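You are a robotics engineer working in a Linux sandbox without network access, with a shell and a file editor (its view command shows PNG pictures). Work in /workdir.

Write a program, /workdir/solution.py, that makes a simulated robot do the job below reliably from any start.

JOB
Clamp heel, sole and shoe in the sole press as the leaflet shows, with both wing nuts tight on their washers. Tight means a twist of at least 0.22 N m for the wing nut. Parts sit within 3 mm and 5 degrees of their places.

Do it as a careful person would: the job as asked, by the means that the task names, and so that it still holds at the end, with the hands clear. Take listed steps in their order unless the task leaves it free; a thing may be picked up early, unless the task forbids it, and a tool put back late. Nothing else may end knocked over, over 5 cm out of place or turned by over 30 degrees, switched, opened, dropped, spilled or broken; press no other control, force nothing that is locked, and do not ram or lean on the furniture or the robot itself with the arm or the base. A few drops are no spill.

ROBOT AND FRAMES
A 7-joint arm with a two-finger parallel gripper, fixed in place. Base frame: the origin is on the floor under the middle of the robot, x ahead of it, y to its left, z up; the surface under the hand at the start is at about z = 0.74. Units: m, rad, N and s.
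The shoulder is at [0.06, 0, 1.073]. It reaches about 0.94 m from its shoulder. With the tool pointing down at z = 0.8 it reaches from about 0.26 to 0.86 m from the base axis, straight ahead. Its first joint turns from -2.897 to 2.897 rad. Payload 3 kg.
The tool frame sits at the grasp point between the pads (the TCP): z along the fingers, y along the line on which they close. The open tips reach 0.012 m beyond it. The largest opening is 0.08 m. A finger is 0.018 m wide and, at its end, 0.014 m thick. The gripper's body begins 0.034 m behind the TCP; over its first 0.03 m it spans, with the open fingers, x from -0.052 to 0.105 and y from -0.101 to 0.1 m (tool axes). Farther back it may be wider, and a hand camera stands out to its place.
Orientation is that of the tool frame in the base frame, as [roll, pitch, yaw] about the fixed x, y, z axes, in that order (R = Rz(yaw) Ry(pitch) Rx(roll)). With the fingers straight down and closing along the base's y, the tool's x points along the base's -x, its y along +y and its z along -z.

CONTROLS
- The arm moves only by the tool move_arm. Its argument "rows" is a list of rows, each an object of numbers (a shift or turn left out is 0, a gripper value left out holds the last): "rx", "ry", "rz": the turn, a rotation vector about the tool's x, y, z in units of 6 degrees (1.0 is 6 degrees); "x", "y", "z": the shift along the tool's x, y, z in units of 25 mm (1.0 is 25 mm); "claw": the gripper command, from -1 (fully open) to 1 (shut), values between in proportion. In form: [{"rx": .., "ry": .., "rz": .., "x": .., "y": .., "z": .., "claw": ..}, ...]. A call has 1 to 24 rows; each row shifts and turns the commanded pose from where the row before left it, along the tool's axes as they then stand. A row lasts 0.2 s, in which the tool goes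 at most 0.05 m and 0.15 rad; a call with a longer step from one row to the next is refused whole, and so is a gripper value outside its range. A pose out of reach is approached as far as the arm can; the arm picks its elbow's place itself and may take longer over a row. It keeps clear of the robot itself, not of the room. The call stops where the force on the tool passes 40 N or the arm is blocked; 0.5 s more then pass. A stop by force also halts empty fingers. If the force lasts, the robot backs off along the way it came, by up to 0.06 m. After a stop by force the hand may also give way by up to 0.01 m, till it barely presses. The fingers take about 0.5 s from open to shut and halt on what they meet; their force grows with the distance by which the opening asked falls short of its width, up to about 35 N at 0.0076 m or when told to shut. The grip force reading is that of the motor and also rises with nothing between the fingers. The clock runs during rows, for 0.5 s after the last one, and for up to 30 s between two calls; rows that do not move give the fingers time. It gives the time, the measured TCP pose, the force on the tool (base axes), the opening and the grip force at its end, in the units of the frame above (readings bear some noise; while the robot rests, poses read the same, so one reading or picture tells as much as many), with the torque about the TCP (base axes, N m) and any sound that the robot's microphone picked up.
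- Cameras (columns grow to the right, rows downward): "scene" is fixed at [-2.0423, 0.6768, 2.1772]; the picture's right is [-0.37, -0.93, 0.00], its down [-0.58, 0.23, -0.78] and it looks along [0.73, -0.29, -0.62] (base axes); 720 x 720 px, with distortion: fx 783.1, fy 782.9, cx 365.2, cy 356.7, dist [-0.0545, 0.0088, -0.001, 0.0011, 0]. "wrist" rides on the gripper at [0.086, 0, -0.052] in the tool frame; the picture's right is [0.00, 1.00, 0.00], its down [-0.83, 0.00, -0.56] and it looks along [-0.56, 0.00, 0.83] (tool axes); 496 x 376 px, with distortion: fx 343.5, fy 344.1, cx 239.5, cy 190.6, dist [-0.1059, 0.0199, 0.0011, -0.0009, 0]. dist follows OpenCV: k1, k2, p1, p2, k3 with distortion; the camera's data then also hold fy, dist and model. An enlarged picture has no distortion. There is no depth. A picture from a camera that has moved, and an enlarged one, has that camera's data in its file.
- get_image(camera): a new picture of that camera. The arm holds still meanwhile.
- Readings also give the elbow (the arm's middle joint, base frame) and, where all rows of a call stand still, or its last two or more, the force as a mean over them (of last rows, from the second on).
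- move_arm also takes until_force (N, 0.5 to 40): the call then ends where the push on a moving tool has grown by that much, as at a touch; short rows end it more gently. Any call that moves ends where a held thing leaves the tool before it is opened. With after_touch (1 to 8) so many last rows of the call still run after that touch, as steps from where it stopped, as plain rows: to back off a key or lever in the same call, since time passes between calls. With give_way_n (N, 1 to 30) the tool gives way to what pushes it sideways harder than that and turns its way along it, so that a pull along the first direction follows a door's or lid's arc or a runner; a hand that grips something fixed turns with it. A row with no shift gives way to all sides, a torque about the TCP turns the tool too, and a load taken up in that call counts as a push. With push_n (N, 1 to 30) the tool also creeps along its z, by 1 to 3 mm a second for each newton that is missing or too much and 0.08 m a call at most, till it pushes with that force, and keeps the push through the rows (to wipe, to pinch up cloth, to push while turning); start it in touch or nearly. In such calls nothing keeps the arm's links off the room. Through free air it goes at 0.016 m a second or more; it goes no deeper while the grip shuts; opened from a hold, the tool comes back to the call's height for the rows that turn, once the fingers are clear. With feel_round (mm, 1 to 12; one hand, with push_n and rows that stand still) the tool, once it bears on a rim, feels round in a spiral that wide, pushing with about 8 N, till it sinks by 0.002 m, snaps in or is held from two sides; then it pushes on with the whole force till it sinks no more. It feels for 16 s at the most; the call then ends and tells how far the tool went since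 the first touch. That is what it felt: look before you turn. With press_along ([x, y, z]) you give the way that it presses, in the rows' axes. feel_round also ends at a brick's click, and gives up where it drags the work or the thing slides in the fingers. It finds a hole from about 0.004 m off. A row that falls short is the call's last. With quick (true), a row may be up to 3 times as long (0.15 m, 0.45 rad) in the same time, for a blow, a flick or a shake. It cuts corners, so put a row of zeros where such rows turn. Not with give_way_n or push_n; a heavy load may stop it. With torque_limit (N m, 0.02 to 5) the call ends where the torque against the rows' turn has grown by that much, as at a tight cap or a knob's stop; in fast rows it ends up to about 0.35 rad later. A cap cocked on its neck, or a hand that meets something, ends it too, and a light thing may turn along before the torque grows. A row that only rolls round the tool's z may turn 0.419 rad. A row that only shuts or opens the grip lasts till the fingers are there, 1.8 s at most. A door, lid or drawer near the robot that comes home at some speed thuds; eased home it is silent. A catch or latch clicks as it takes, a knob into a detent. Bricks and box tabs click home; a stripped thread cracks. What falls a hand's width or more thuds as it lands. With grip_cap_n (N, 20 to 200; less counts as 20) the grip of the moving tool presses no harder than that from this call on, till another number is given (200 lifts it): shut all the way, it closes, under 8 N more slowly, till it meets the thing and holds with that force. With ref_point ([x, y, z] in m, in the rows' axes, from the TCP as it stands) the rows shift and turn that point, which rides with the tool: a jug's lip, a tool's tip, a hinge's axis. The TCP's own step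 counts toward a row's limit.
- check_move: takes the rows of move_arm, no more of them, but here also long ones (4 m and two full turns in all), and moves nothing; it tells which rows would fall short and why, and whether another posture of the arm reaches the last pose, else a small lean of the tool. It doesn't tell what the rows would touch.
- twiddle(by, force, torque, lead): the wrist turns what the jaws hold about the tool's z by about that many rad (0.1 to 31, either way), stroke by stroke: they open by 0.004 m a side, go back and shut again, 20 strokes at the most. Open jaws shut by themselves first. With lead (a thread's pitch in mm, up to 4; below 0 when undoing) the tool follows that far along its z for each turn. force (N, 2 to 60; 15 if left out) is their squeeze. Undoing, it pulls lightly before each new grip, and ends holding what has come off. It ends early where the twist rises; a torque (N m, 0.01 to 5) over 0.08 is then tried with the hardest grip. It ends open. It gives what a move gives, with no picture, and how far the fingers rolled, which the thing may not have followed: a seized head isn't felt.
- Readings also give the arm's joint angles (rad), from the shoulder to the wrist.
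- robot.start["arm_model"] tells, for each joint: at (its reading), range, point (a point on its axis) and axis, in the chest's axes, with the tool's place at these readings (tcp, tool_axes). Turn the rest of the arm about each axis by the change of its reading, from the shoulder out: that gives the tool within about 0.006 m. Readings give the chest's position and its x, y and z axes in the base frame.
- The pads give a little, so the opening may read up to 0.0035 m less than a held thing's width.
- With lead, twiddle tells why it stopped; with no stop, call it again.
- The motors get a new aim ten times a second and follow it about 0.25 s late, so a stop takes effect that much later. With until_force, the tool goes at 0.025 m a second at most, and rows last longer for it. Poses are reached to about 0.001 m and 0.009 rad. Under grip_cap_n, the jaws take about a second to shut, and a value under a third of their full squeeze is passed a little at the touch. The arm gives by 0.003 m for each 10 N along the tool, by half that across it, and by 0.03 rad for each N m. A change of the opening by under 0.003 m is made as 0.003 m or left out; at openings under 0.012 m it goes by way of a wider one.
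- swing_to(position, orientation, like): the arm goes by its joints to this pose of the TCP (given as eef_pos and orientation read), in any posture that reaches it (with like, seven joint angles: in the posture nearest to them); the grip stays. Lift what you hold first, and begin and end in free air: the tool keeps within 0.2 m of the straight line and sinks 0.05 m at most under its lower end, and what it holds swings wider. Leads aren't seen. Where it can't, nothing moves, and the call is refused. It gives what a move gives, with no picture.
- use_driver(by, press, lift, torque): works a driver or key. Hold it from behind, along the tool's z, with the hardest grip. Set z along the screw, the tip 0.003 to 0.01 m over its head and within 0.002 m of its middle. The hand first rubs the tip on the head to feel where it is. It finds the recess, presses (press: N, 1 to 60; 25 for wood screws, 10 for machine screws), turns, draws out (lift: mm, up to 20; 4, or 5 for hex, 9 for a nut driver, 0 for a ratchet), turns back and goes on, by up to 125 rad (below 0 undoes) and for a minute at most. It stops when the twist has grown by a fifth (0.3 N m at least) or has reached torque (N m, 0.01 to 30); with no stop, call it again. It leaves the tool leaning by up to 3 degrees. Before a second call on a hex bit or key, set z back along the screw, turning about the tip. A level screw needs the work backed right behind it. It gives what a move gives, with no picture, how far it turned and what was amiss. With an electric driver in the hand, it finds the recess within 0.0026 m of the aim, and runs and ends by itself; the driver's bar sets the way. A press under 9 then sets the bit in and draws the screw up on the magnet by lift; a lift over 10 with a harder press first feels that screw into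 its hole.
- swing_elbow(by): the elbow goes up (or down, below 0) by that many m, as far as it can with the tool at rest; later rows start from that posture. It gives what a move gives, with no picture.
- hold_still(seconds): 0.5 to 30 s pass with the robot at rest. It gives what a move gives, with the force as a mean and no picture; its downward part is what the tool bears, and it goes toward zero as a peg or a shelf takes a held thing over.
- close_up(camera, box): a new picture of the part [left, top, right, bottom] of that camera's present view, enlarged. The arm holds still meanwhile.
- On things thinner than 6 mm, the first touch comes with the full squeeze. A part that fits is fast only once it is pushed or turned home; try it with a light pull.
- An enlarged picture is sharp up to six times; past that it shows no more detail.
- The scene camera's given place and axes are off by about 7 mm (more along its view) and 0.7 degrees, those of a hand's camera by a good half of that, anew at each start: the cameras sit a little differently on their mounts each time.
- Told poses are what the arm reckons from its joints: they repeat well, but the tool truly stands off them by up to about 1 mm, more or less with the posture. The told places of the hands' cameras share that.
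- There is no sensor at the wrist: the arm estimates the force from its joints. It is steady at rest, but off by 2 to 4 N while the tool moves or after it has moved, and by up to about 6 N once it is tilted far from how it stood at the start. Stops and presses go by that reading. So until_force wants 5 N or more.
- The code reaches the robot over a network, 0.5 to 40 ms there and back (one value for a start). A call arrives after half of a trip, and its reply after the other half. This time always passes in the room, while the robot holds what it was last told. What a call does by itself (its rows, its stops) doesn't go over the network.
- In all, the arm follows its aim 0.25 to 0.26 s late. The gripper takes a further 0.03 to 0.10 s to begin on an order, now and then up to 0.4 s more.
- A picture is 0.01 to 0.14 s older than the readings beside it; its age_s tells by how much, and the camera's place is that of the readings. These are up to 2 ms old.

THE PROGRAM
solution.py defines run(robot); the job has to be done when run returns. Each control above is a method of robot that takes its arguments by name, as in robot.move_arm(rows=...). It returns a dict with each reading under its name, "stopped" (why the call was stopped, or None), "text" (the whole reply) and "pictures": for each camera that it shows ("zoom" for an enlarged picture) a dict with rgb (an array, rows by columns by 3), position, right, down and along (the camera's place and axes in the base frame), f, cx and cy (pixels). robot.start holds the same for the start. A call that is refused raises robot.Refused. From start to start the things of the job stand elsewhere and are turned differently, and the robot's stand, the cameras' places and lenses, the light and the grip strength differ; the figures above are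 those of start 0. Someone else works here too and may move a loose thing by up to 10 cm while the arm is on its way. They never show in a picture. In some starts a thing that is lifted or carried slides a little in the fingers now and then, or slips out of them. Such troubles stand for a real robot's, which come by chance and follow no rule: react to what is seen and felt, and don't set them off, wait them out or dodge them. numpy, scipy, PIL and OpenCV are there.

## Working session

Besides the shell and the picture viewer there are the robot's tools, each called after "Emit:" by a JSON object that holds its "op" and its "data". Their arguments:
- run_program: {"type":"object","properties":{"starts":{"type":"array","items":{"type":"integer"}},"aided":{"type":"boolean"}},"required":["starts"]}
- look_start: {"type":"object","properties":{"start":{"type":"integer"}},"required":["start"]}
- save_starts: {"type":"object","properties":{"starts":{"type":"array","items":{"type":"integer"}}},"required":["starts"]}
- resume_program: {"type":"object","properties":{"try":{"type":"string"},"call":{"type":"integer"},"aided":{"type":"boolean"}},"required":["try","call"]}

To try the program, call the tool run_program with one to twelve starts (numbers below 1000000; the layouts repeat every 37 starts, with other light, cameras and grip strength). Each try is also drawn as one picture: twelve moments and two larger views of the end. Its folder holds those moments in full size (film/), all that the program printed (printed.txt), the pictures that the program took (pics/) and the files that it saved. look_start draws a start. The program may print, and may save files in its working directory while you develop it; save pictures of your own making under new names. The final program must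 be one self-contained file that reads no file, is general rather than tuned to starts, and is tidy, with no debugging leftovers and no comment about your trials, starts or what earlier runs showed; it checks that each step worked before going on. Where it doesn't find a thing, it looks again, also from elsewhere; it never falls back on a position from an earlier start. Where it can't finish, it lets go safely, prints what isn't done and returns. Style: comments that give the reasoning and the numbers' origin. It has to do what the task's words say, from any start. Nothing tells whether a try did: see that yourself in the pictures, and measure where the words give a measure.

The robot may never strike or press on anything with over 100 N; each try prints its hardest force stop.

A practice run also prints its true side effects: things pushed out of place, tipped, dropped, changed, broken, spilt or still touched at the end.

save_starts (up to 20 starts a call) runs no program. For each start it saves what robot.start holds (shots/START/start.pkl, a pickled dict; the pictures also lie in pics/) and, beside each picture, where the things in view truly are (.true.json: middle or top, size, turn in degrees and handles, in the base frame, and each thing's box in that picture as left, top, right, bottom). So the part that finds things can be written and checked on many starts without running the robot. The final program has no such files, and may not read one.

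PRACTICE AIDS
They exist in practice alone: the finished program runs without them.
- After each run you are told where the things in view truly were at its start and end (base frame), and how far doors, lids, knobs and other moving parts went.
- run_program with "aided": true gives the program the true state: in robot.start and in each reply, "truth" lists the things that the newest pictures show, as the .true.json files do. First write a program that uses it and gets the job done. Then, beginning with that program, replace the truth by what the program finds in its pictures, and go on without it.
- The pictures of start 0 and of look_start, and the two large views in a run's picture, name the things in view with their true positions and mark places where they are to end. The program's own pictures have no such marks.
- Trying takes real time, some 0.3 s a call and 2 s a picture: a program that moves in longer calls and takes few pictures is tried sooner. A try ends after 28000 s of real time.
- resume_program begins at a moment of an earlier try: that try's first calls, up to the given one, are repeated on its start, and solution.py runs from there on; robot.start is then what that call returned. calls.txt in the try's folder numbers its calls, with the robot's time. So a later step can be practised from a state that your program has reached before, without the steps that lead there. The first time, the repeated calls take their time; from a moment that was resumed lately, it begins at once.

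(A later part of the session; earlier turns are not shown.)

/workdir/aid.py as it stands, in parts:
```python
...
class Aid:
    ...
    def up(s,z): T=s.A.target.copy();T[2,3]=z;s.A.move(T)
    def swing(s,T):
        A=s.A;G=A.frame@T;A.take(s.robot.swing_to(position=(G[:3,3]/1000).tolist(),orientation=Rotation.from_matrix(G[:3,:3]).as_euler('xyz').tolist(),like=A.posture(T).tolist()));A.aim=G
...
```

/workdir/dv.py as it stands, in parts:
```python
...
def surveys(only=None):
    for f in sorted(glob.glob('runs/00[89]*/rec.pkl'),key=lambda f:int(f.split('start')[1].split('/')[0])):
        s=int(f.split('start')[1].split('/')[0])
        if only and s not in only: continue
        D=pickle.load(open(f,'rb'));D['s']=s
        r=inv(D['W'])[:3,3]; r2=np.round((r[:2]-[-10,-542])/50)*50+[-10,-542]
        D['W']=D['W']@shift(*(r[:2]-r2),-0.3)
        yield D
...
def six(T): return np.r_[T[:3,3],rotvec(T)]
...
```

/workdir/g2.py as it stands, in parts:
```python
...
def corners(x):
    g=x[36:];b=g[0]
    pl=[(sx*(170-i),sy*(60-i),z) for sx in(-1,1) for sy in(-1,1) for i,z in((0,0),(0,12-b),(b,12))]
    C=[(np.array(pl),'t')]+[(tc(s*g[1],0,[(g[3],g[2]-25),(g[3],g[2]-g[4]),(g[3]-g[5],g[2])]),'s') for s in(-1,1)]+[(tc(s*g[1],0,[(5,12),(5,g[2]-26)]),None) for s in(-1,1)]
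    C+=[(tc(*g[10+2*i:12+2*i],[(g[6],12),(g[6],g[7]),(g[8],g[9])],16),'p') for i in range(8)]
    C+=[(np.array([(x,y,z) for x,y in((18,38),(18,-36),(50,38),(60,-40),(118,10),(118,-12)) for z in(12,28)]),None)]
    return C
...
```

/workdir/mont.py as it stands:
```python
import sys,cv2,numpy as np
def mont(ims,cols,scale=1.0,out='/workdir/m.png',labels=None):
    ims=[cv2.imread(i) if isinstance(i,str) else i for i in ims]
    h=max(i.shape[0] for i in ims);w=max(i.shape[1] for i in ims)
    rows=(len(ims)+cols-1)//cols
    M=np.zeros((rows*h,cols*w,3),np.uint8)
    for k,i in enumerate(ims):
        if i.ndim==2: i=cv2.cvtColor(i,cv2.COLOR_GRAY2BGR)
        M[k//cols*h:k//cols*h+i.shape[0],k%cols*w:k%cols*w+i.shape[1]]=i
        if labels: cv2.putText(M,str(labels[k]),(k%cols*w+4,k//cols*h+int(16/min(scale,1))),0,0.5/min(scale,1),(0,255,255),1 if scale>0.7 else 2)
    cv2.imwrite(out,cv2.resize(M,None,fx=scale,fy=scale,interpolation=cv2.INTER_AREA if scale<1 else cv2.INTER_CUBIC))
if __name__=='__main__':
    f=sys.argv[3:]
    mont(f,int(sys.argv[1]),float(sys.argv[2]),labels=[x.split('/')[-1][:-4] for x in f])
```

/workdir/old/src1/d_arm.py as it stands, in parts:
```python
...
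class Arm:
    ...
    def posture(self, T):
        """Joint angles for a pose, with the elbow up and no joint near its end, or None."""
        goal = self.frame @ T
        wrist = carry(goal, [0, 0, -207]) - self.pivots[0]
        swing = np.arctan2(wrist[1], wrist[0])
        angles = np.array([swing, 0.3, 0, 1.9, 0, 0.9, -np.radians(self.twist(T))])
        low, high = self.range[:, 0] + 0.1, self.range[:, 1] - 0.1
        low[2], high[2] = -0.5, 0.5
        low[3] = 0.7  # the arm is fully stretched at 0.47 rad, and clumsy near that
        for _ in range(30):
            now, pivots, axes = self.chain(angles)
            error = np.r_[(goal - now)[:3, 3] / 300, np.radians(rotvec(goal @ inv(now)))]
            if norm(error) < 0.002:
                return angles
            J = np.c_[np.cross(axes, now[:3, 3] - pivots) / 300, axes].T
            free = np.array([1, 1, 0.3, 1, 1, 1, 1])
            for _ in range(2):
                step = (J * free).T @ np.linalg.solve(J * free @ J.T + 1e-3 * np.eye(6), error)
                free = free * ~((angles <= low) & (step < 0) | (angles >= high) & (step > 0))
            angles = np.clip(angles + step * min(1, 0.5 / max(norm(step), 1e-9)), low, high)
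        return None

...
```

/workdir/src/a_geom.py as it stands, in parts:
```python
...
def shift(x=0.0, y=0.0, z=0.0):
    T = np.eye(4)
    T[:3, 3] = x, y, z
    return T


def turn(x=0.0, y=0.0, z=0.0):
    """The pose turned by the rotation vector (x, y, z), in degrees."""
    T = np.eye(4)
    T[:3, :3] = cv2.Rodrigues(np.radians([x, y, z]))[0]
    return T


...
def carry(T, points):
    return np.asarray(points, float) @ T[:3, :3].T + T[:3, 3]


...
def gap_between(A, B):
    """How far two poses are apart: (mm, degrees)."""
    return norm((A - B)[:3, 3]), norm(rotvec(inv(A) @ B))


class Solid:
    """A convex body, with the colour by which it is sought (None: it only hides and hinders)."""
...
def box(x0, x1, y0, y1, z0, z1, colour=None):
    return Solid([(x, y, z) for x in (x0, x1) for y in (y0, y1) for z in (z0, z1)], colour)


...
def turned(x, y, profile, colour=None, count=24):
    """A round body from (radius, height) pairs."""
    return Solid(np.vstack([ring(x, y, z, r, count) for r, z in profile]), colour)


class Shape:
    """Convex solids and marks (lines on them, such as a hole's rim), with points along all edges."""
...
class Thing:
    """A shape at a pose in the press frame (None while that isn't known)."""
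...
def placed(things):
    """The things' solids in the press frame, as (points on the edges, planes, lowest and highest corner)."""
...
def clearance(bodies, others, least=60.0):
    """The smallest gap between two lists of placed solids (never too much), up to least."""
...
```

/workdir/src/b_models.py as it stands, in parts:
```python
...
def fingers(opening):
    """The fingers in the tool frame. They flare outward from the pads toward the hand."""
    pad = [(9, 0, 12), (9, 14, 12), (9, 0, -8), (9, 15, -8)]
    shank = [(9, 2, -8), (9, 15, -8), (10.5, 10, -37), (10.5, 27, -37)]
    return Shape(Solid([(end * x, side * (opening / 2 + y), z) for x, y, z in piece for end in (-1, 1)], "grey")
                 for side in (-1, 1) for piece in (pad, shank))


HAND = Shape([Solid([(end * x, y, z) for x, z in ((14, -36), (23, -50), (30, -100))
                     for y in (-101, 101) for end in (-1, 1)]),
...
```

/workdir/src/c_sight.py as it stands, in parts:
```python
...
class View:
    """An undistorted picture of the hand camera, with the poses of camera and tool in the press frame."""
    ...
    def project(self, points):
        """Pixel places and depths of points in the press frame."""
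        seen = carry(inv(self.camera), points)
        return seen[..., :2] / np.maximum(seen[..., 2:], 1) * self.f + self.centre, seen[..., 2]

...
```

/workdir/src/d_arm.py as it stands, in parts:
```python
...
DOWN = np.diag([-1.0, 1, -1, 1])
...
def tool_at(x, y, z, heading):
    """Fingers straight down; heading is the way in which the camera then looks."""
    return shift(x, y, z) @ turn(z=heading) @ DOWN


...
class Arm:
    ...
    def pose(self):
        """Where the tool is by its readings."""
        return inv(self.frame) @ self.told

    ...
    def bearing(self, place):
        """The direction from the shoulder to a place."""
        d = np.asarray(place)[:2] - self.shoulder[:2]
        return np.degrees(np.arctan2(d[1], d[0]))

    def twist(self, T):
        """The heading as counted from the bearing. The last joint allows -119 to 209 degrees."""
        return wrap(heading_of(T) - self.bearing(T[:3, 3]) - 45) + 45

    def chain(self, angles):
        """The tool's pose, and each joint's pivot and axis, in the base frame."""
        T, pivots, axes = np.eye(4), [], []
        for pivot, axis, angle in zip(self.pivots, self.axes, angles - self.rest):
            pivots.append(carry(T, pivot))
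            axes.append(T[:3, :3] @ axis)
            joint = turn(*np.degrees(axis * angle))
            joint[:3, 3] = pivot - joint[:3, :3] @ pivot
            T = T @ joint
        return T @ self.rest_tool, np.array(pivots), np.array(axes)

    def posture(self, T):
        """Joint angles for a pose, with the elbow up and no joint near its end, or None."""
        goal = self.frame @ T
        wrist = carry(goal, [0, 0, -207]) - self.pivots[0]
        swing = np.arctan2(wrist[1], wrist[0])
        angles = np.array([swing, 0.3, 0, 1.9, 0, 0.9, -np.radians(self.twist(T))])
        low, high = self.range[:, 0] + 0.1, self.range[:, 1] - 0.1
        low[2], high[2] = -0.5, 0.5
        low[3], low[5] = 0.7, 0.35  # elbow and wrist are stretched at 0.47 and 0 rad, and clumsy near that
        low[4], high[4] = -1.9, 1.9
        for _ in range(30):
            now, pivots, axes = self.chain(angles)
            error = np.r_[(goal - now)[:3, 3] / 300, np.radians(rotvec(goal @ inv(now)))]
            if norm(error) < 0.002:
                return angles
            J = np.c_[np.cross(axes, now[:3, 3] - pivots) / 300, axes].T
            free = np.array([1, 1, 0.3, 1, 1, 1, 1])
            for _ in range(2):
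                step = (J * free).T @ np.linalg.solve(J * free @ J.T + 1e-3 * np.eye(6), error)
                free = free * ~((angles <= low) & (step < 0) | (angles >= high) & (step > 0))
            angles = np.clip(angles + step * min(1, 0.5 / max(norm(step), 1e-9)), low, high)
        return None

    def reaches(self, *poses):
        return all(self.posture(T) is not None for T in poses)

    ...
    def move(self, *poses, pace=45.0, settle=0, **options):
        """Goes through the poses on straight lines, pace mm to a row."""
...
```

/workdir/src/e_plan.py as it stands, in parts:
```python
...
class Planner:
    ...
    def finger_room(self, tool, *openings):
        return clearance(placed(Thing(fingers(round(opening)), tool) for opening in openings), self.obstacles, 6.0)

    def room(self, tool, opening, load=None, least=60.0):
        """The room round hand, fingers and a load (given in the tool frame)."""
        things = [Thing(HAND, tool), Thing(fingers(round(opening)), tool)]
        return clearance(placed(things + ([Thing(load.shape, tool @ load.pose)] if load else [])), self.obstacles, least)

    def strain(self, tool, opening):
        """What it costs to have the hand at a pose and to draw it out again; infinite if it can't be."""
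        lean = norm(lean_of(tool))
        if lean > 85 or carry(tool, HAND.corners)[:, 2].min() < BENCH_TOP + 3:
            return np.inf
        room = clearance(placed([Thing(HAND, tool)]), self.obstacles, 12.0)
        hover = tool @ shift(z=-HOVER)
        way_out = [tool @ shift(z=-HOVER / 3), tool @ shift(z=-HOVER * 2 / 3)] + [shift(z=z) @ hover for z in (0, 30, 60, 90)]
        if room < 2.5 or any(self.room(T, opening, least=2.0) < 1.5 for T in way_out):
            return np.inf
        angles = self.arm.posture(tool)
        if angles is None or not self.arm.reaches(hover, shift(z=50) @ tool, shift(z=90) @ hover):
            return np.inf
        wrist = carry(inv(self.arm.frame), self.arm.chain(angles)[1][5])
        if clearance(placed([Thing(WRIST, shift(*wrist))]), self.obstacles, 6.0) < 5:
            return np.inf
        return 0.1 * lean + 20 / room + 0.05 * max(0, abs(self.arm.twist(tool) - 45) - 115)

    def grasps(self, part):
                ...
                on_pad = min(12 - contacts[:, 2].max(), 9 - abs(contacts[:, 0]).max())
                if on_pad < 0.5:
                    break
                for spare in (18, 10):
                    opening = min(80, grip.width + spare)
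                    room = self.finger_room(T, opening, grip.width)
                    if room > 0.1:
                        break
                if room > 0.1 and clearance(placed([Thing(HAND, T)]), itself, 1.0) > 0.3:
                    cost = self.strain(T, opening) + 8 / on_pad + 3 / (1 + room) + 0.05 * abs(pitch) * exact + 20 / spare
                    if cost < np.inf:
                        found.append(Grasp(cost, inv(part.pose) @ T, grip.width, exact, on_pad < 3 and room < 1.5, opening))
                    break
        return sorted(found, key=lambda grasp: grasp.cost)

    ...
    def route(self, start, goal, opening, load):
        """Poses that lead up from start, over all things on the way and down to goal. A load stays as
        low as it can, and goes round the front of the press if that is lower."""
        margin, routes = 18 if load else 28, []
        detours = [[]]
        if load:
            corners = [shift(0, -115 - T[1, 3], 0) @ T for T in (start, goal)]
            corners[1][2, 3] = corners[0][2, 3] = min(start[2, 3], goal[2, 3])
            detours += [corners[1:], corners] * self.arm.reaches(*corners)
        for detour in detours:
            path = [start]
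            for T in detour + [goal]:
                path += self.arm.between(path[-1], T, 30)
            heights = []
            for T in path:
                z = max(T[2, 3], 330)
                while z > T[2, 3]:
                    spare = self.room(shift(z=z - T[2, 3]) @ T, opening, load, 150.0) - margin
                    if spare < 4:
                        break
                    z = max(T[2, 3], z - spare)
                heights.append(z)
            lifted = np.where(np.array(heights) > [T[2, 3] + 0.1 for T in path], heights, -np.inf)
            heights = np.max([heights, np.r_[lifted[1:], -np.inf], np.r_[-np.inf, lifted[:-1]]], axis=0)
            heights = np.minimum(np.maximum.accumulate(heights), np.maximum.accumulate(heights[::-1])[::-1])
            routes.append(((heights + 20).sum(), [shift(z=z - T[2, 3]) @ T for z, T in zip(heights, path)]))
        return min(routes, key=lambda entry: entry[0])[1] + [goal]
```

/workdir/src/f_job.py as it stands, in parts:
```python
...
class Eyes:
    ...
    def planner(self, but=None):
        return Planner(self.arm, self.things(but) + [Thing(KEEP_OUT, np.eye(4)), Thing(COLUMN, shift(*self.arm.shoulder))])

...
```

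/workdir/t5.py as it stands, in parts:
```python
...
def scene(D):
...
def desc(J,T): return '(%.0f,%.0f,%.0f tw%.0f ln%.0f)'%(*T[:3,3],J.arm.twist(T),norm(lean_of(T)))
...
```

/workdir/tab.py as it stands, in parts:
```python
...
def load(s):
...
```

Emit:
{"op": "run_program", "data": {"starts": [16], "aided": true}}

```text
start 16: the program ran to its end; ended at 165 s after 85 calls; force stops 1, the hardest at 40 N; side effects: none; picture: runs/015_start16/film.png
truly, at the start (base frame, m): heel block middle [0.7, -0.205, 0.765], turned -99.0 degrees; leather sole middle [0.632, 0.405, 0.76], turned 0.0 degrees; small patent shoe middle [0.632, 0.29, 0.784], turned 0.0 degrees; press bar middle [0.522, 0.04, 0.789], turned -90.0 degrees; press washer middle [0.702, -0.305, 0.758], turned -90.0 degrees; press washer middle [0.642, -0.305, 0.758], turned -90.0 degrees; wing nut middle [0.461, -0.338, 0.751], turned -59.0 degrees; wing nut middle [0.571, -0.344, 0.76], turned -96.0 degrees; press board middle [0.632, 0.04, 0.772], turned -90.0 degrees; sole press middle [0.692, 0.04, 0.821], turned -90.0 degrees
truly, at the end (base frame, m): heel block middle [0.7, -0.205, 0.765], turned -99.0 degrees; leather sole middle [0.632, 0.405, 0.76], turned 0.0 degrees; small patent shoe middle [0.632, 0.29, 0.784], turned 0.0 degrees; press bar middle [0.522, 0.04, 0.789], turned -90.0 degrees; press washer middle [0.702, -0.305, 0.758], turned -90.0 degrees; press washer middle [0.642, -0.305, 0.758], turned -90.0 degrees; wing nut middle [0.461, -0.338, 0.751], turned -59.0 degrees; wing nut middle [0.571, -0.344, 0.76], turned -96.0 degrees; sole press middle [0.692, 0.04, 0.821], turned -90.0 degrees; press board middle [0.632, 0.04, 0.772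], turned -90.0 degrees; sole press leaflet middle [0.959, -0.029, 0.873], turned -89.0 degrees
-50 0 behind 44.9 True
-44 0 behind 45.1 True
-36 0 behind 45.0 True
-28 0 behind 45.0 True
-22 0 behind 86.7 True
-44 25 behind 83.9 True
-44 -25 behind 83.9 True
-44 45 behind 89.8 True
-44 -45 behind 101.0 False
-24 70 behind 99.6 False
0 100 behind 40.1 True
0 92 behind 34.7 True
0 60 behind 34.1 True
24 70 behind 101.1 False
28 0 behind 87.7 True
50 0 behind 79.0 True
70 0 behind 71.2 True
90 0 behind 50.3 True
105 0 behind 61.8 True
112 0 behind 66.7 True
100 28 behind 99.9 True
100 -28 behind 83.9 True
drift 164.1 [299.4 -61.1 259.4] h-160.1 F [-2.7  0.2  0. ] M -0.01 open 0.0 q3 0.12 
[-0.538, 0.3, 0.12, 1.838, -0.037, 1.012, -2.32]
elbow 164.9 [299.6 -61.2 259.4] h-159.9 F [-1.7  0.3  0.3] M -0.02 open 0.0 q3 0.12 
[-0.538, 0.298, 0.12, 1.84, -0.04, 1.009, -2.323]
```

```bash
cd /workdir && cat > t6.py <<'E'
from dv import *
D=pickle.load(open('runs/015_start16/rec.pkl','rb'));ims=[]
for l in D['L']:
    p=l['pic'];C=np.eye(4);C[:3,:3]=np.c_[p['right'],p['down'],p['along']];C[:3,3]=np.multiply(p['position'],1000)
    v=View(p,C,np.eye(4),80,np.ones(3));im=np.ascontiguousarray(p['rgb'][:,:,::-1])
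    for s in HAND.solids+fingers(80).solids:
        for e in s.ends:
            u=v.project(carry(l['told'],e))[0];cv2.line(im,tuple(u[0].astype(int)),tuple(u[1].astype(int)),(0,0,255),1)
    ims.append(im)
mont(ims,2,0.85)
E
python t6.py
```

```text
(no output)
```

View /workdir/m.png

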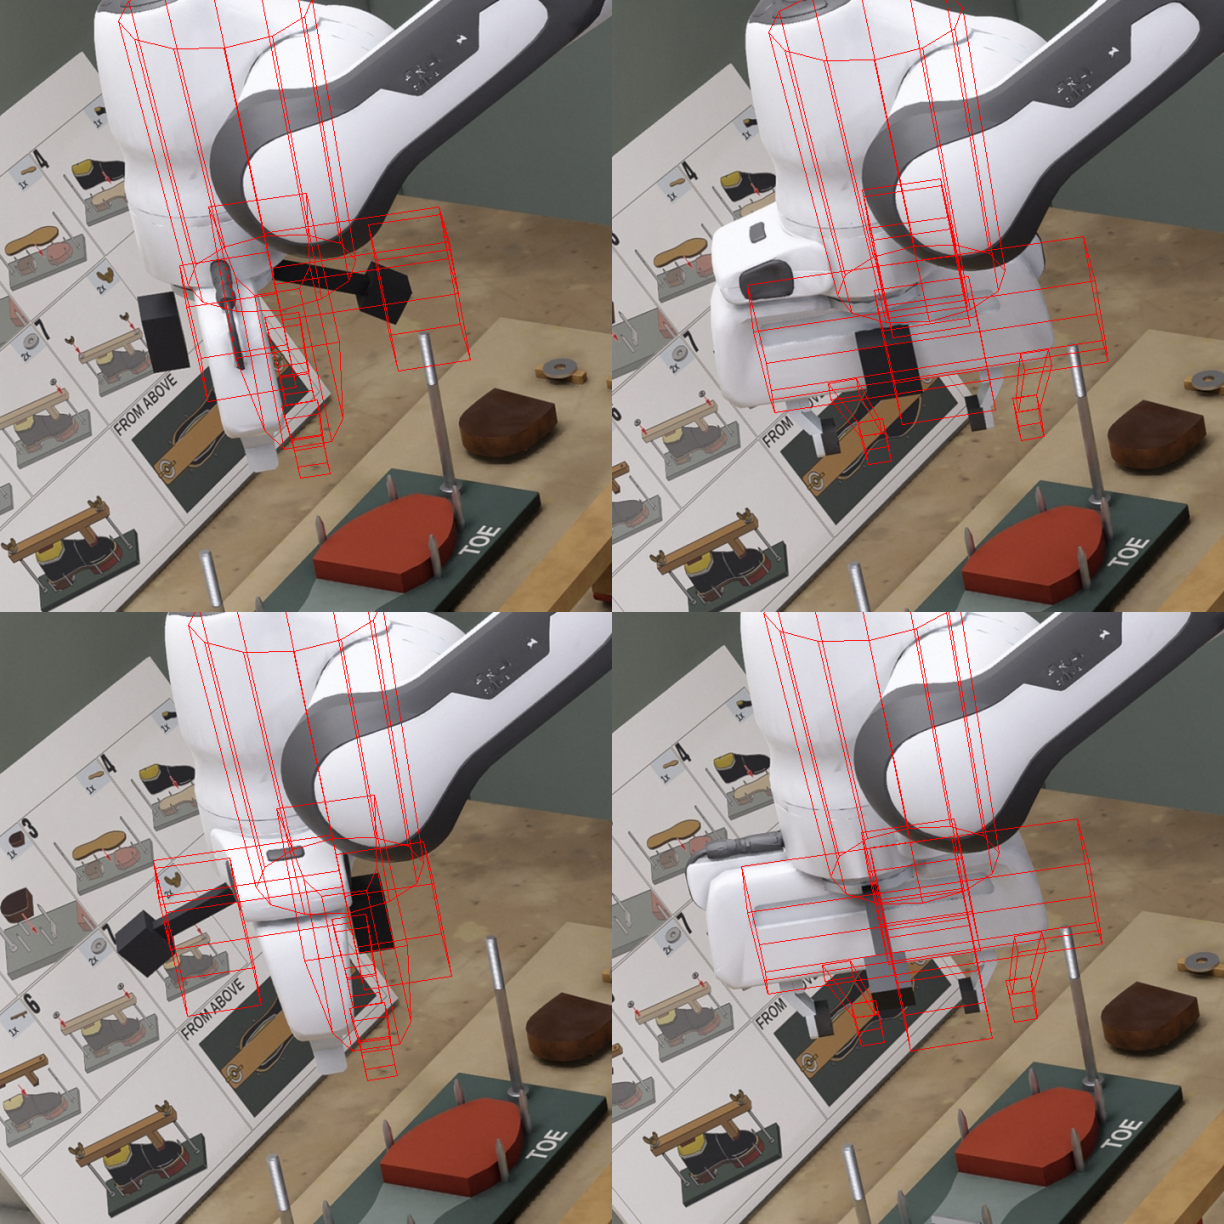

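```bash
cd /workdir && python - <<'E'
s=open('src/b_models.py').read()
a=s.index("HAND = Shape(");b=s.index("WRIST =")
s=s[:a]+'''# The hand: its body, the box on its back, the camera with its strut, and the arm's last link.
HAND = Shape([Solid([(end * x, side * y, z) for x, y, z in ((14, 93, -33.5), (18, 101, -42), (20, 102, -100))
                     for end in (-1, 1) for side in (-1, 1)]),
              box(-53, 0, -18, 18, -95, -44),
              Solid([(x, y, z) for x, z in ((67, -68), (88, -46), (112, -62), (98, -90)) for y in (-18, 18)]),
              Solid([(x, y, z) for x, z in ((0, -88), (80, -62), (90, -85), (0, -110)) for y in (-7, 7)]),
              box(-37, 37, -100, 100, -145, -92), turned(0, 0, [(46, -85), (58, -270)], count=12)])
'''+s[b:]
open('src/b_models.py','w').write(s)
s=open('src/d_arm.py').read()
s=s.replace('''        low[3], low[5] = 0.7, 0.35  # elbow and wrist are stretched at 0.47 and 0 rad, and clumsy near that
        low[4], high[4] = -1.9, 1.9
''','''        low[3] = 0.7   # the arm is fully stretched at 0.47 rad, and clumsy near that
        low[4], high[4] = -1.6, 1.6
''')
s=s.replace('''        goal = self.frame @ T
        wrist =''','''        if not -108 < self.twist(T) < 198:
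            return None
        goal = self.frame @ T
        wrist =''')
open('src/d_arm.py','w').write(s)
s=open('src/e_plan.py').read()
s=s.replace('''                if room > 0.1 and clearance(placed([Thing(HAND, T)]), itself, 1.0) > 0.3:''','''                if room > 0.1 and clearance(placed([Thing(HAND, T)]), itself + self.obstacles, 2.0) > 1.8:''')
s=s.replace("if room < 2.5 or any(","if room < 1.8 or any(")
s=s.replace('''            corners = [shift(0, -115 - T[1, 3], 0) @ T for T in (start, goal)]
            corners[1][2, 3] = corners[0][2, 3] = min(start[2, 3], goal[2, 3])
''','''            corners = [self.arm.brought_to(T, (T[0, 3], -115, min(start[2, 3], goal[2, 3]))) for T in (start, goal)]
''')
open('src/e_plan.py','w').write(s)
s=open('src/d_arm.py').read()
s=s.replace('''    def chain(self''','''    def brought_to(self, T, place):
        """The pose T at another place, with the wrist twisted as before."""
        return shift(*place) @ turn(z=self.bearing(place) - self.bearing(T[:3, 3])) @ shift(*-T[:3, 3]) @ T

    def chain(self''')
open('src/d_arm.py','w').write(s)
E
export OMP_NUM_THREADS=1 OPENBLAS_NUM_THREADS=1; (python t5.py 1 3 4 7 9 10 11 > /tmp/a 2>&1 & python t5.py 12 13 16 17 24 25 26 30 > /tmp/b 2>&1; wait; cat /tmp/a /tmp/b)
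```

```text
leaflet 0.8441020862811134 [  7.82 279.97  -6.54   0.     0.   -10.75]
START 1
   heel t0 detour t0 44 c4 o80  (260,10,24 tw119 ln0) (370,-180,15 tw51 ln0) top65  1.7/1.8s
  NOPLAN bar 0 [ -23.89 -200.23   51.25   -0.     -0.   -169.95]
  NOPLAN wing nut at the toe 0 [ 186.31 -222.51   -3.58   33.16   31.91  -82.64]
leaflet 0.3082147856800636 [  26.49  146.67   -9.59   -0.     -0.   -177.29]
START 3
  NOPLAN heel 51 [259.81   8.65   9.37   0.     0.    89.94]
  NOPLAN sole 2 [-365.54  -59.71    8.      0.      0.     90.33]
  NOPLAN shoe 6 [-250.98  -60.27    0.      0.      0.     90.02]
   bar t0 direct 5 c6 o50  (5,-170,68 tw72 ln10) (6,0,127 tw76 ln10) top243  0.1/0.2s
  NOPLAN wing nut at the toe 31 [ 260.   -234.32   -9.74    0.      0.      6.24]
  NOPLAN wing nut at the heel 12 [425.24 -17.74  -0.53  47.81  84.29  66.05]
leaflet 0.8554300869359017 [  1.29 241.1   -6.81   0.     0.    -0.12]
START 4
   bar t90 detour t32 29 c5 o36  (47,-200,18 tw-17 ln10) (10,-179,87 tw-68 ln58) top138  0.8/0.9s
   heel t8 direct 35 c6 o76  (260,63,20 tw105 ln8) (-82,1,29 tw89 ln0) top177  0.4/0.5s
   wing n t8 detour t0 19 c8 o60 tips (430,-3,13 tw-8 ln3) (258,-184,21 tw41 ln7) top50  1.2/1.3s
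leaflet 0.8305435234215385 [ 96.84 227.44 -12.86   0.     0.    -1.25]
START 7
   bar t4 direct 10 c5 o50  (155,-152,66 tw105 ln4) (5,0,127 tw88 ln0) top180  0.1/0.1s
  NOPLAN wing nut at the toe 0 [ -14.16 -228.82   -2.76    7.97  114.32 -111.71]
   wing n t0 detour t0 14 c6 o60  (344,91,19 tw12 ln20) (223,-181,19 tw50 ln20) top56  3.7/3.8s
leaflet 0.4620072073966629 [-81.26 260.34 -15.49   0.     0.   -12.77]
START 9
   wing n t38 detour t7 9 c7 o35  (292,-234,9 tw47 ln3) (259,-179,17 tw-16 ln34) top46  4.7/4.8s
leaflet 0.6880195288167457 [ 29.38 249.06  -3.01   0.     0.   -12.04]
START 10
   bar t90 detour t32 21 c5 o36  (-21,-153,17 tw60 ln10) (10,-179,87 tw-77 ln58) top179  0.6/0.8s
   heel t11 direct 27 c5 o76  (230,30,24 tw107 ln11) (-82,1,29 tw83 ln0) top183  0.3/0.4s
   wing n t11 detour t0 20 c10 o60 tips (223,-231,13 tw86 ln4) (263,-181,21 tw-56 ln10) top50  3.0/3.1s
leaflet 0.6818852410470647 [-75.89 278.66  -8.88   0.     0.     0.15]
START 11
   bar t90 detour t32 35 c5 o36  (6,-123,18 tw83 ln10) (10,-179,87 tw-93 ln58) top190  0.8/1.0s
   heel t11 direct 49 c5 o76  (263,42,23 tw45 ln11) (-82,1,29 tw72 ln0) top178  0.6/0.7s
   bar t0 direct 6 c6 o50  (7,-177,68 tw77 ln10) (6,0,127 tw81 ln10) top175  0.2/0.2s
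   wing n t9 detour t0 26 c6 o35  (439,-132,7 tw119 ln2) (373,-120,16 tw127 ln10) top44  2.1/2.2s
START 12
   heel t0 detour t0 42 c4 o80  (259,9,24 tw112 ln0) (259,-120,15 tw-2 ln0) top73  4.5/4.7s
   bar t12 direct 7 c5 o50  (5,-129,48 tw86 ln12) (5,0,127 tw87 ln0) top181  0.2/0.3s
  NOPLAN wing nut at the heel 3 [301.84 116.83   3.98   5.39 153.09  91.28]
leaflet 0.8555110897828979 [ 86.61 270.58  -5.28   0.     0.     5.91]
START 13
   bar t90 detour t32 19 c5 o36  (-32,-161,17 tw60 ln10) (10,-179,87 tw91 ln58) top132  0.6/0.6s
   wing n t0 detour t0 46 c4 o60  (223,-153,20 tw134 ln0) (222,-180,19 tw-43 ln0) top57  8.6/8.9s
  NOPLAN wing nut at the heel 2 [376.77 118.49   3.29   1.26 154.21  91.91]
leaflet 0.8470904333688085 [ 69.71 267.73  -5.52   0.     0.     0.49]
START 16
   wing n t0 detour t0 18 c6 o60  (378,-231,13 tw71 ln0) (222,-180,22 tw-38 ln0) top50  3.4/3.5s
leaflet 0.8401227216673018 [-44.78 261.01  -5.36   0.     0.    -8.63]
START 17
   heel t9 detour t0 40 c5 o76  (226,29,22 tw80 ln5) (255,-178,15 tw93 ln10) top75  2.3/2.4s
leaflet 0.8676333359642221 [ 84.36 248.48  -5.8    0.     0.    -1.15]
START 24
   bar t90 detour t32 41 c5 o36  (-3,-100,17 tw98 ln10) (10,-179,87 tw-77 ln58) top190  0.9/1.2s
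  NOPLAN heel 13 [ 230.03   20.34    8.57   13.18   -3.37 -151.02]
leaflet 0.8384925750252934 [ 38.82 285.7   -5.36   0.     0.    -8.56]
START 25
   heel t10 direct 37 c6 o76  (257,43,22 tw136 ln10) (-82,1,29 tw75 ln0) top178  0.7/0.8s
   shoe t0 direct 2 c10 o64  (-236,-26,38 tw-24 ln20) (-32,3,74 tw79 ln20) top134  0.1/0.3s
leaflet 0.5949356317962101 [-11.28 252.94  -5.42   0.     0.     8.46]
START 26
  NOPLAN bar 0 [ 135.26 -197.52   15.31   -0.39  127.19 -126.76]
  NOPLAN bar 0 [ 135.26 -197.52   15.31   -0.39  127.19 -126.76]
leaflet 0.8663739443321467 [ -2.03 289.66  -5.05   0.     0.    -1.45]
START 30
   bar t90 detour t32 12 c14 o36  (111,-121,22 tw-91 ln10) (7,-176,91 tw76 ln58) top267  0.7/0.9s
   heel t13 direct 45 c8 o68  (254,41,23 tw85 ln13) (-82,1,29 tw78 ln0) top178  0.5/0.6s
  NOPLAN wing nut at the toe 27 [ 441.55 -169.91    3.02   91.93   86.13   50.83]
```

```bash
cd /workdir && cat > t6.py <<'E'
from t5 import *
def why(J,pl,tool,opening):
    hover=tool@shift(z=-HOVER);A=J.arm;q=A.posture(tool)
    return 'hand%.1f out%s reach%s wrist%s'%(clearance(placed([Thing(HAND,tool)]),pl.obstacles),[round(pl.room(T,opening)) for T in [tool@shift(z=-18),hover,shift(z=90)@hover]],[int(A.reaches(T)) for T in (tool,hover,shift(z=50)@tool,shift(z=90)@hover)],
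      q is not None and round(clearance(placed([Thing(WRIST,shift(*carry(inv(A.frame),A.chain(q)[1][5])))]),pl.obstacles)))
for s,k,gi,pitches in ((1,3,0,(0,20,-20)),(26,3,1,(0,180,160,-160,20,-20)),(1,6,0,(0,20,-20,40,-40)),(7,6,1,(90,-90,70,-70,110,-110)),(7,7,0,(0,)),(16,6,0,(0,)),(13,6,0,(0,)),(4,6,0,(0,)),(24,0,0,(0,))):
    D=next(surveys([s]));J=scene(D)
    for p in J.parts[:k if s!=26 else 0]: p.pose=p.goal
    p=J.parts[k];pl=J.planner(p);print(s,p.name,six(p.pose),J.arm.shoulder);grip=p.grips[gi]
    for side in(0,180):
        for pitch in pitches:
            line=p.pose@grip.frame@turn(z=side)@turn(y=pitch)@DOWN
            if line[2,2]>-0.6: continue
            T=line@shift(z=-grip.ahead)
            print('  ',side,pitch,desc(J,T),'f%.1f'%pl.finger_room(T,grip.width+10,grip.width),why(J,pl,T,grip.width+10))
E
python t6.py
```

```text
1 bar [ -23.89 -200.23   51.25   -0.     -0.   -169.95] [  -8.8  -481.93  323.85]
   0 0 (-29,-201,63 tw96 ln0) f6.0 hand51.3 out[59, 60, 60] reach[0, 0, 0, 0] wristFalse
   0 20 (-30,-201,63 tw96 ln20) f6.0 hand30.3 out[47, 55, 60] reach[0, 0, 0, 0] wristFalse
   0 -20 (-28,-201,63 tw96 ln20) f6.0 hand25.3 out[38, 60, 60] reach[0, 0, 0, 1] wristFalse
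   180 0 (-29,-201,63 tw-84 ln0) f6.0 hand52.8 out[59, 60, 60] reach[0, 0, 0, 0] wristFalse
   180 20 (-28,-201,63 tw-84 ln20) f6.0 hand59.7 out[60, 60, 60] reach[0, 0, 0, 1] wristFalse
   180 -20 (-30,-201,63 tw-84 ln20) f6.0 hand20.2 out[37, 55, 60] reach[0, 0, 0, 0] wristFalse
26 bar [ 135.26 -197.52   15.31   -0.39  127.19 -126.76] [  31.51 -499.81  324.09]
   0 0 (127,-207,17 tw109 ln0) f-7.9 hand-5.2 out[-8, 4, 60] reach[1, 0, 0, 0] wrist43
   0 20 (127,-207,17 tw108 ln20) f-7.2 hand-6.2 out[-8, 3, 60] reach[1, 1, 1, 0] wrist60
   0 -20 (128,-207,17 tw109 ln20) f-8.0 hand-4.7 out[-8, 4, 60] reach[1, 1, 1, 1] wrist60
   180 0 (127,-207,17 tw-71 ln0) f-7.9 hand-5.2 out[-8, 4, 60] reach[1, 0, 0, 0] wrist43
   180 20 (128,-207,17 tw-71 ln20) f-8.0 hand-4.7 out[-8, 4, 60] reach[1, 1, 1, 1] wrist60
   180 -20 (127,-207,17 tw-72 ln20) f-7.2 hand-6.2 out[-8, 3, 60] reach[0, 0, 0, 0] wristFalse
1 wing nut at the toe [ 186.31 -222.51   -3.58   33.16   31.91  -82.64] [  -8.8  -481.93  323.85]
   0 0 (186,-233,8 tw221 ln42) f0.8 hand29.3 out[14, 23, 23] reach[0, 0, 0, 0] wristFalse
   0 -20 (186,-230,9 tw221 ln22) f-0.1 hand30.0 out[14, 43, 43] reach[0, 0, 0, 0] wristFalse
   0 -40 (186,-227,10 tw220 ln3) f-1.8 hand17.4 out[15, 26, 60] reach[0, 0, 0, 0] wristFalse
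   180 0 (186,-233,8 tw41 ln42) f0.8 hand29.3 out[14, 23, 23] reach[0, 0, 0, 0] wristFalse
   180 20 (186,-230,9 tw41 ln22) f-0.1 hand31.3 out[14, 43, 43] reach[0, 0, 0, 0] wristFalse
   180 40 (186,-227,10 tw40 ln3) f-1.8 hand17.4 out[15, 26, 60] reach[1, 0, 0, 0] wrist47
7 wing nut at the toe [ -14.16 -228.82   -2.76    7.97  114.32 -111.71] [  31.72 -699.84  323.82]
   0 -90 (-13,-243,2 tw185 ln18) f-7.2 hand13.9 out[4, 30, 60] reach[1, 1, 1, 1] wrist60
   0 -70 (-13,-245,2 tw188 ln27) f-7.2 hand16.3 out[5, 34, 60] reach[0, 0, 0, 1] wristFalse
   0 -110 (-13,-242,2 tw181 ln27) f-5.5 hand-4.7 out[1, 12, 59] reach[1, 1, 1, 1] wrist60
   180 90 (-13,-243,2 tw5 ln18) f-7.2 hand13.9 out[4, 30, 60] reach[1, 1, 1, 1] wrist60
   180 70 (-13,-245,2 tw8 ln27) f-7.2 hand16.3 out[5, 34, 60] reach[0, 0, 0, 1] wristFalse
   180 110 (-13,-242,2 tw1 ln27) f-5.5 hand-4.7 out[1, 12, 59] reach[1, 1, 1, 1] wrist60
7 wing nut at the heel [344.35  92.8   -0.44   0.     0.    -9.48] [  31.72 -699.84  323.82]
   0 0 (344,93,15 tw-78 ln0) f2.6 hand14.8 out[16, 18, 37] reach[0, 0, 0, 0] wristFalse
   180 0 (344,93,15 tw102 ln0) f2.6 hand14.8 out[16, 18, 37] reach[0, 0, 0, 0] wristFalse
16 wing nut at the toe [ 378.39 -230.99   -9.19   -0.     -0.   -149.18] [  40.18 -632.    323.91]
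   0 0 (378,-231,6 tw161 ln0) f-5.3 hand24.4 out[12, 49, 60] reach[1, 1, 1, 1] wrist60
   180 0 (378,-231,6 tw-19 ln0) f-5.3 hand24.4 out[12, 49, 60] reach[1, 1, 1, 1] wrist60
13 wing nut at the toe [ 222.86 -152.96    0.12    0.      0.    -62.19] [  82.32 -649.43  323.69]
   0 0 (223,-153,15 tw224 ln0) f3.1 hand-3.2 out[11, 29, 60] reach[0, 0, 0, 0] wristFalse
   180 0 (223,-153,15 tw44 ln0) f3.1 hand-3.2 out[11, 48, 60] reach[1, 1, 1, 1] wrist60
4 wing nut at the toe [430.52   0.75  -8.29   0.38   8.29 -50.14] [ -68.33 -548.89  325.31]
   0 0 (432,-0,7 tw-98 ln8) f-4.8 hand34.5 out[12, 47, 60] reach[1, 1, 1, 1] wrist60
   180 0 (432,-0,7 tw82 ln8) f-4.8 hand34.5 out[12, 47, 60] reach[1, 1, 1, 1] wrist60
24 heel [ 230.03   20.34    8.57   13.18   -3.37 -151.02] [ -17.79 -649.68  324.42]
   0 0 (223,17,23 tw138 ln10) f4.4 hand2.1 out[-1, -3, 54] reach[1, 1, 1, 1] wrist25
   180 0 (223,17,23 tw-42 ln10) f4.4 hand-0.1 out[0, -2, 52] reach[1, 1, 1, 1] wrist25
```

```bash
cd /workdir && cat > solution.py <<'E'
import sys; sys.path.insert(0,"/workdir")
from aid import *
def run(robot):
    S=Aid(robot);A=S.A
    def go(T,t):
        ok=A.move(T,settle=2);q=A.posture(T);print(t,ok,np.round(gap_between(A.pose,T),1),np.array(A.reply['joint angles']).round(2).tolist(),None if q is None else q.round(2).tolist(),A.reply['time'],(A.reply['stopped'] or '')[:90])
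    for y in (-170,-200,-230,-260):
        S.swing(tool_at(-20,-100,260,180));go(tool_at(-20,y,180,180),'hi%d'%y);go(tool_at(-20,y,100,180),'lo%d'%y);S.up(180);A.move(tool_at(-20,-100,260,180))
    S.swing(tool_at(186,-150,260,90));go(tool_at(186,-230,100,90),'nut');go(tool_at(186,-230,45,90),'nut');S.up(260)
    print(robot.check_move(rows=[dict(x=10)]))
    for h,p in ((90,60),(90,-50),(0,70),(0,-70),(180,70),(180,-70),(135,70),(45,70),(135,-60)):
        S.swing(tool_at(0,-30,330,h));go(shift(0,-30,330)@turn(z=h)@turn(y=p)@DOWN,'h%d p%d'%(h,p));go(tool_at(0,-30,330,h),'  back')
E
```

```text
(no output)
```

Emit:
{"op": "run_program", "data": {"starts": [1], "aided": true}}

```text
start 1: the program ran to its end; ended at 112 s after 52 calls; force stops 0; side effects: none; picture: runs/016_start1/film.png
truly, at the start (base frame, m): heel block middle [0.552, -0.269, 0.765], turned 0.0 degrees; leather sole middle [0.482, 0.355, 0.76], turned 0.0 degrees; small patent shoe middle [0.482, 0.24, 0.784], turned 0.0 degrees; press bar middle [0.342, 0.014, 0.785], turned 100.0 degrees; wing nut middle [0.311, -0.195, 0.755], turned 4.0 degrees; wing nut middle [0.434, -0.343, 0.76], turned -105.0 degrees; press board middle [0.482, -0.01, 0.772], turned -90.0 degrees; sole press middle [0.542, -0.01, 0.821], turned -90.0 degrees
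truly, at the end (base frame, m): heel block middle [0.552, -0.269, 0.765], turned 0.0 degrees; leather sole middle [0.482, 0.355, 0.76], turned 0.0 degrees; small patent shoe middle [0.482, 0.24, 0.784], turned 0.0 degrees; press bar middle [0.342, 0.014, 0.785], turned 100.0 degrees; wing nut middle [0.311, -0.195, 0.755], turned 4.0 degrees; wing nut middle [0.434, -0.343, 0.76], turned -105.0 degrees; sole press middle [0.542, -0.01, 0.821], turned -90.0 degrees; press board middle [0.482, -0.01, 0.772], turned -90.0 degrees; sole press leaflet middle [0.821, -0.017, 0.873], turned -101.0 degrees
0.76], 'size': [0.042, 0.017, 0.023], 'yaw': -105.0, 'tilt': 0, 'foot_top_z': [0.749, 0.772]}, {'name': 'press board', 'centre': [0.482, -0.01, 0.772], 'size': [0.84, 0.32, 0.065], 'yaw': -90.0, 'tilt': 0, 'foot_top_z': [0.74, 0.805]}, {'name': 'sole press', 'centre': [0.542, -0.01, 0.821], 'size': [0.34, 0.12, 0.145], 'yaw': -90.0, 'tilt': 0, 'foot_top_z': [0.749, 0.893]}], 'pictures': {}}
h90 p60 True [0.6 0. ] [-0.02, 0.4, 0.01, 1.56, -0.02, 2.22, -0.01] [-0.01, 0.41, -0.0, 1.56, -0.02, 2.22, -0.02] 49.3 
  back True [0.4 0.2] [-0.02, -0.29, 0.0, 2.37, 0.0, 1.07, -0.03] [-0.02, -0.29, -0.0, 2.37, -0.0, 1.07, -0.02] 51.9 
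h90 p-50 True [0.6 0.4] [0.04, -0.47, -0.06, 2.93, 0.04, -0.19, -0.07] [0.05, -0.46, -0.05, 2.93, 0.11, -0.2, -0.12] 54.9 
  back True [0.5 0.2] [-0.03, -0.3, 0.01, 2.37, 0.0, 1.06, -0.03] [-0.02, -0.29, -0.0, 2.37, -0.0, 1.07, -0.02] 57.3 
h0 p70 True [0.3 0.2] [-0.05, 0.0, -0.39, 2.26, 1.02, 1.66, 0.77] [-0.51, -0.0, 0.08, 2.26, 1.02, 1.66, 0.78] 62.9 
  back True [0.7 0.2] [-0.04, -0.29, 0.01, 2.37, 0.0, 1.06, 1.55] [-0.02, -0.29, 0.0, 2.37, 0.0, 1.07, 1.55] 65.6 
h0 p-70 True [0.5 0.1] [-1.18, -0.58, 1.45, 2.35, -0.66, 1.24, 2.07] None 69.3 
  back True [0.5 0.2] [-0.72, -0.37, 0.65, 2.36, 0.25, 1.09, 1.35] [-0.02, -0.29, 0.0, 2.37, 0.0, 1.07, 1.55] 72.0 
h180 p70 True [0.1 0.2] [-0.04, -0.03, 0.43, 2.29, -1.04, 1.62, -0.79] [0.47, -0.02, -0.07, 2.29, -1.05, 1.63, -0.79] 79.4 
  back True [0.1 0.3] [-0.02, -0.29, 0.0, 2.37, 0.0, 1.06, -1.59] [-0.02, -0.29, 0.0, 2.37, -0.0, 1.07, -1.59] 82.2 
h180 p-70 True [0.3 0.2] [-0.02, 0.0, -0.42, 2.26, 1.02, 1.66, -2.36] [-0.51, -0.0, 0.08, 2.26, 1.02, 1.66, -2.36] 85.7 
  back True [0.8 0.4] [-0.0, -0.29, -0.02, 2.37, -0.0, 1.06, -1.59] [-0.02, -0.29, 0.0, 2.37, -0.0, 1.07, -1.59] 88.4 
h135 p70 True [0.7 0.2] [0.1, 0.35, 0.18, 1.75, -0.62, 2.16, -0.5] [0.31, 0.34, -0.06, 1.76, -0.58, 2.12, -0.55] 93.0 
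  back True [0.2 0.2] [-0.05, -0.29, 0.03, 2.37, 0.01, 1.07, -0.81] [-0.02, -0.29, 0.0, 2.37, -0.0, 1.07, -0.81] 95.7 
h45 p70 True [0.6 0.3] [-0.19, 0.36, -0.12, 1.73, 0.58, 2.16, 0.49] [-0.34, 0.36, 0.05, 1.73, 0.56, 2.14, 0.53] 101.3 
  back True [0.4 0.3] [0.0, -0.29, -0.02, 2.37, -0.0, 1.07, 0.76] [-0.02, -0.29, -0.0, 2.37, 0.0, 1.07, 0.76] 104.0 
h135 p-60 True [0.4 0.3] [0.49, -0.56, -0.64, 2.71, 1.18, 0.52, -1.93] [-0.25, -0.44, 0.02, 2.69, 1.44, 0.85, -2.05] 109.4 
  back True [0.6 0.1] [-0.01, -0.29, -0.02, 2.37, -0.0, 1.06, -0.81] [-0.02, -0.29, 0.0, 2.37, -0.0, 1.07, -0.81] 112.0
```

```bash
cd /workdir && head -11 runs/016_start1/printed.txt | cut -c1-330
```

```text
hi-170 True [0.6 0.3] [0.05, -0.48, -0.03, 2.97, -0.02, 0.65, -1.53] None 5.1 
lo-170 True [0.7 0.3] [0.06, -0.16, -0.04, 3.0, -0.02, 0.3, -1.53] None 6.4 
hi-200 True [0.9 0.2] [0.96, -1.12, -1.15, 2.97, -1.09, 1.2, -0.78] None 12.6 
lo-200 True [0.7 0.2] [0.89, -0.4, -1.15, 3.02, -0.93, 0.46, -0.93] None 14.5 
hi-230 True [0.5 0.1] [-0.91, -1.53, 1.25, 3.03, 1.25, 1.57, -2.38] None 22.8 
lo-230 False [60.6  0.2] [-0.96, -1.72, 1.4, 3.03, 1.41, 1.74, -2.42] None 23.7 
hi-260 False [23.9  0. ] [-0.95, -1.72, 1.24, 3.04, 1.26, 1.76, -2.42] None 32.7 
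lo-260 False [89.7  0.5] [-0.95, -1.72, 1.26, 3.03, 1.27, 1.75, -2.42] None 33.4 
nut True [0.8 0.3] [-0.57, -0.14, -0.1, 2.98, -0.04, 0.3, -0.64] None 40.7 
nut True [0.3 0.3] [-0.57, 0.12, -0.07, 2.94, 0.06, 0.08, -0.7] [-0.91, 0.12, 0.18, 2.94, -0.27, 0.09, -0.47] 42.0 
{'stopped': None, 'text': "would fall short: row 1 (row 1: the arm would meet the robot's body; short by 0.058 m and 0.0 rad; no clear posture reaches the last pose from here; it does with the tool turned by [0.367, 0.367, 0.0] rad about the base axes)", 'would fall short': "row 1 (row 1: the arm would meet the robot's body; sho
```

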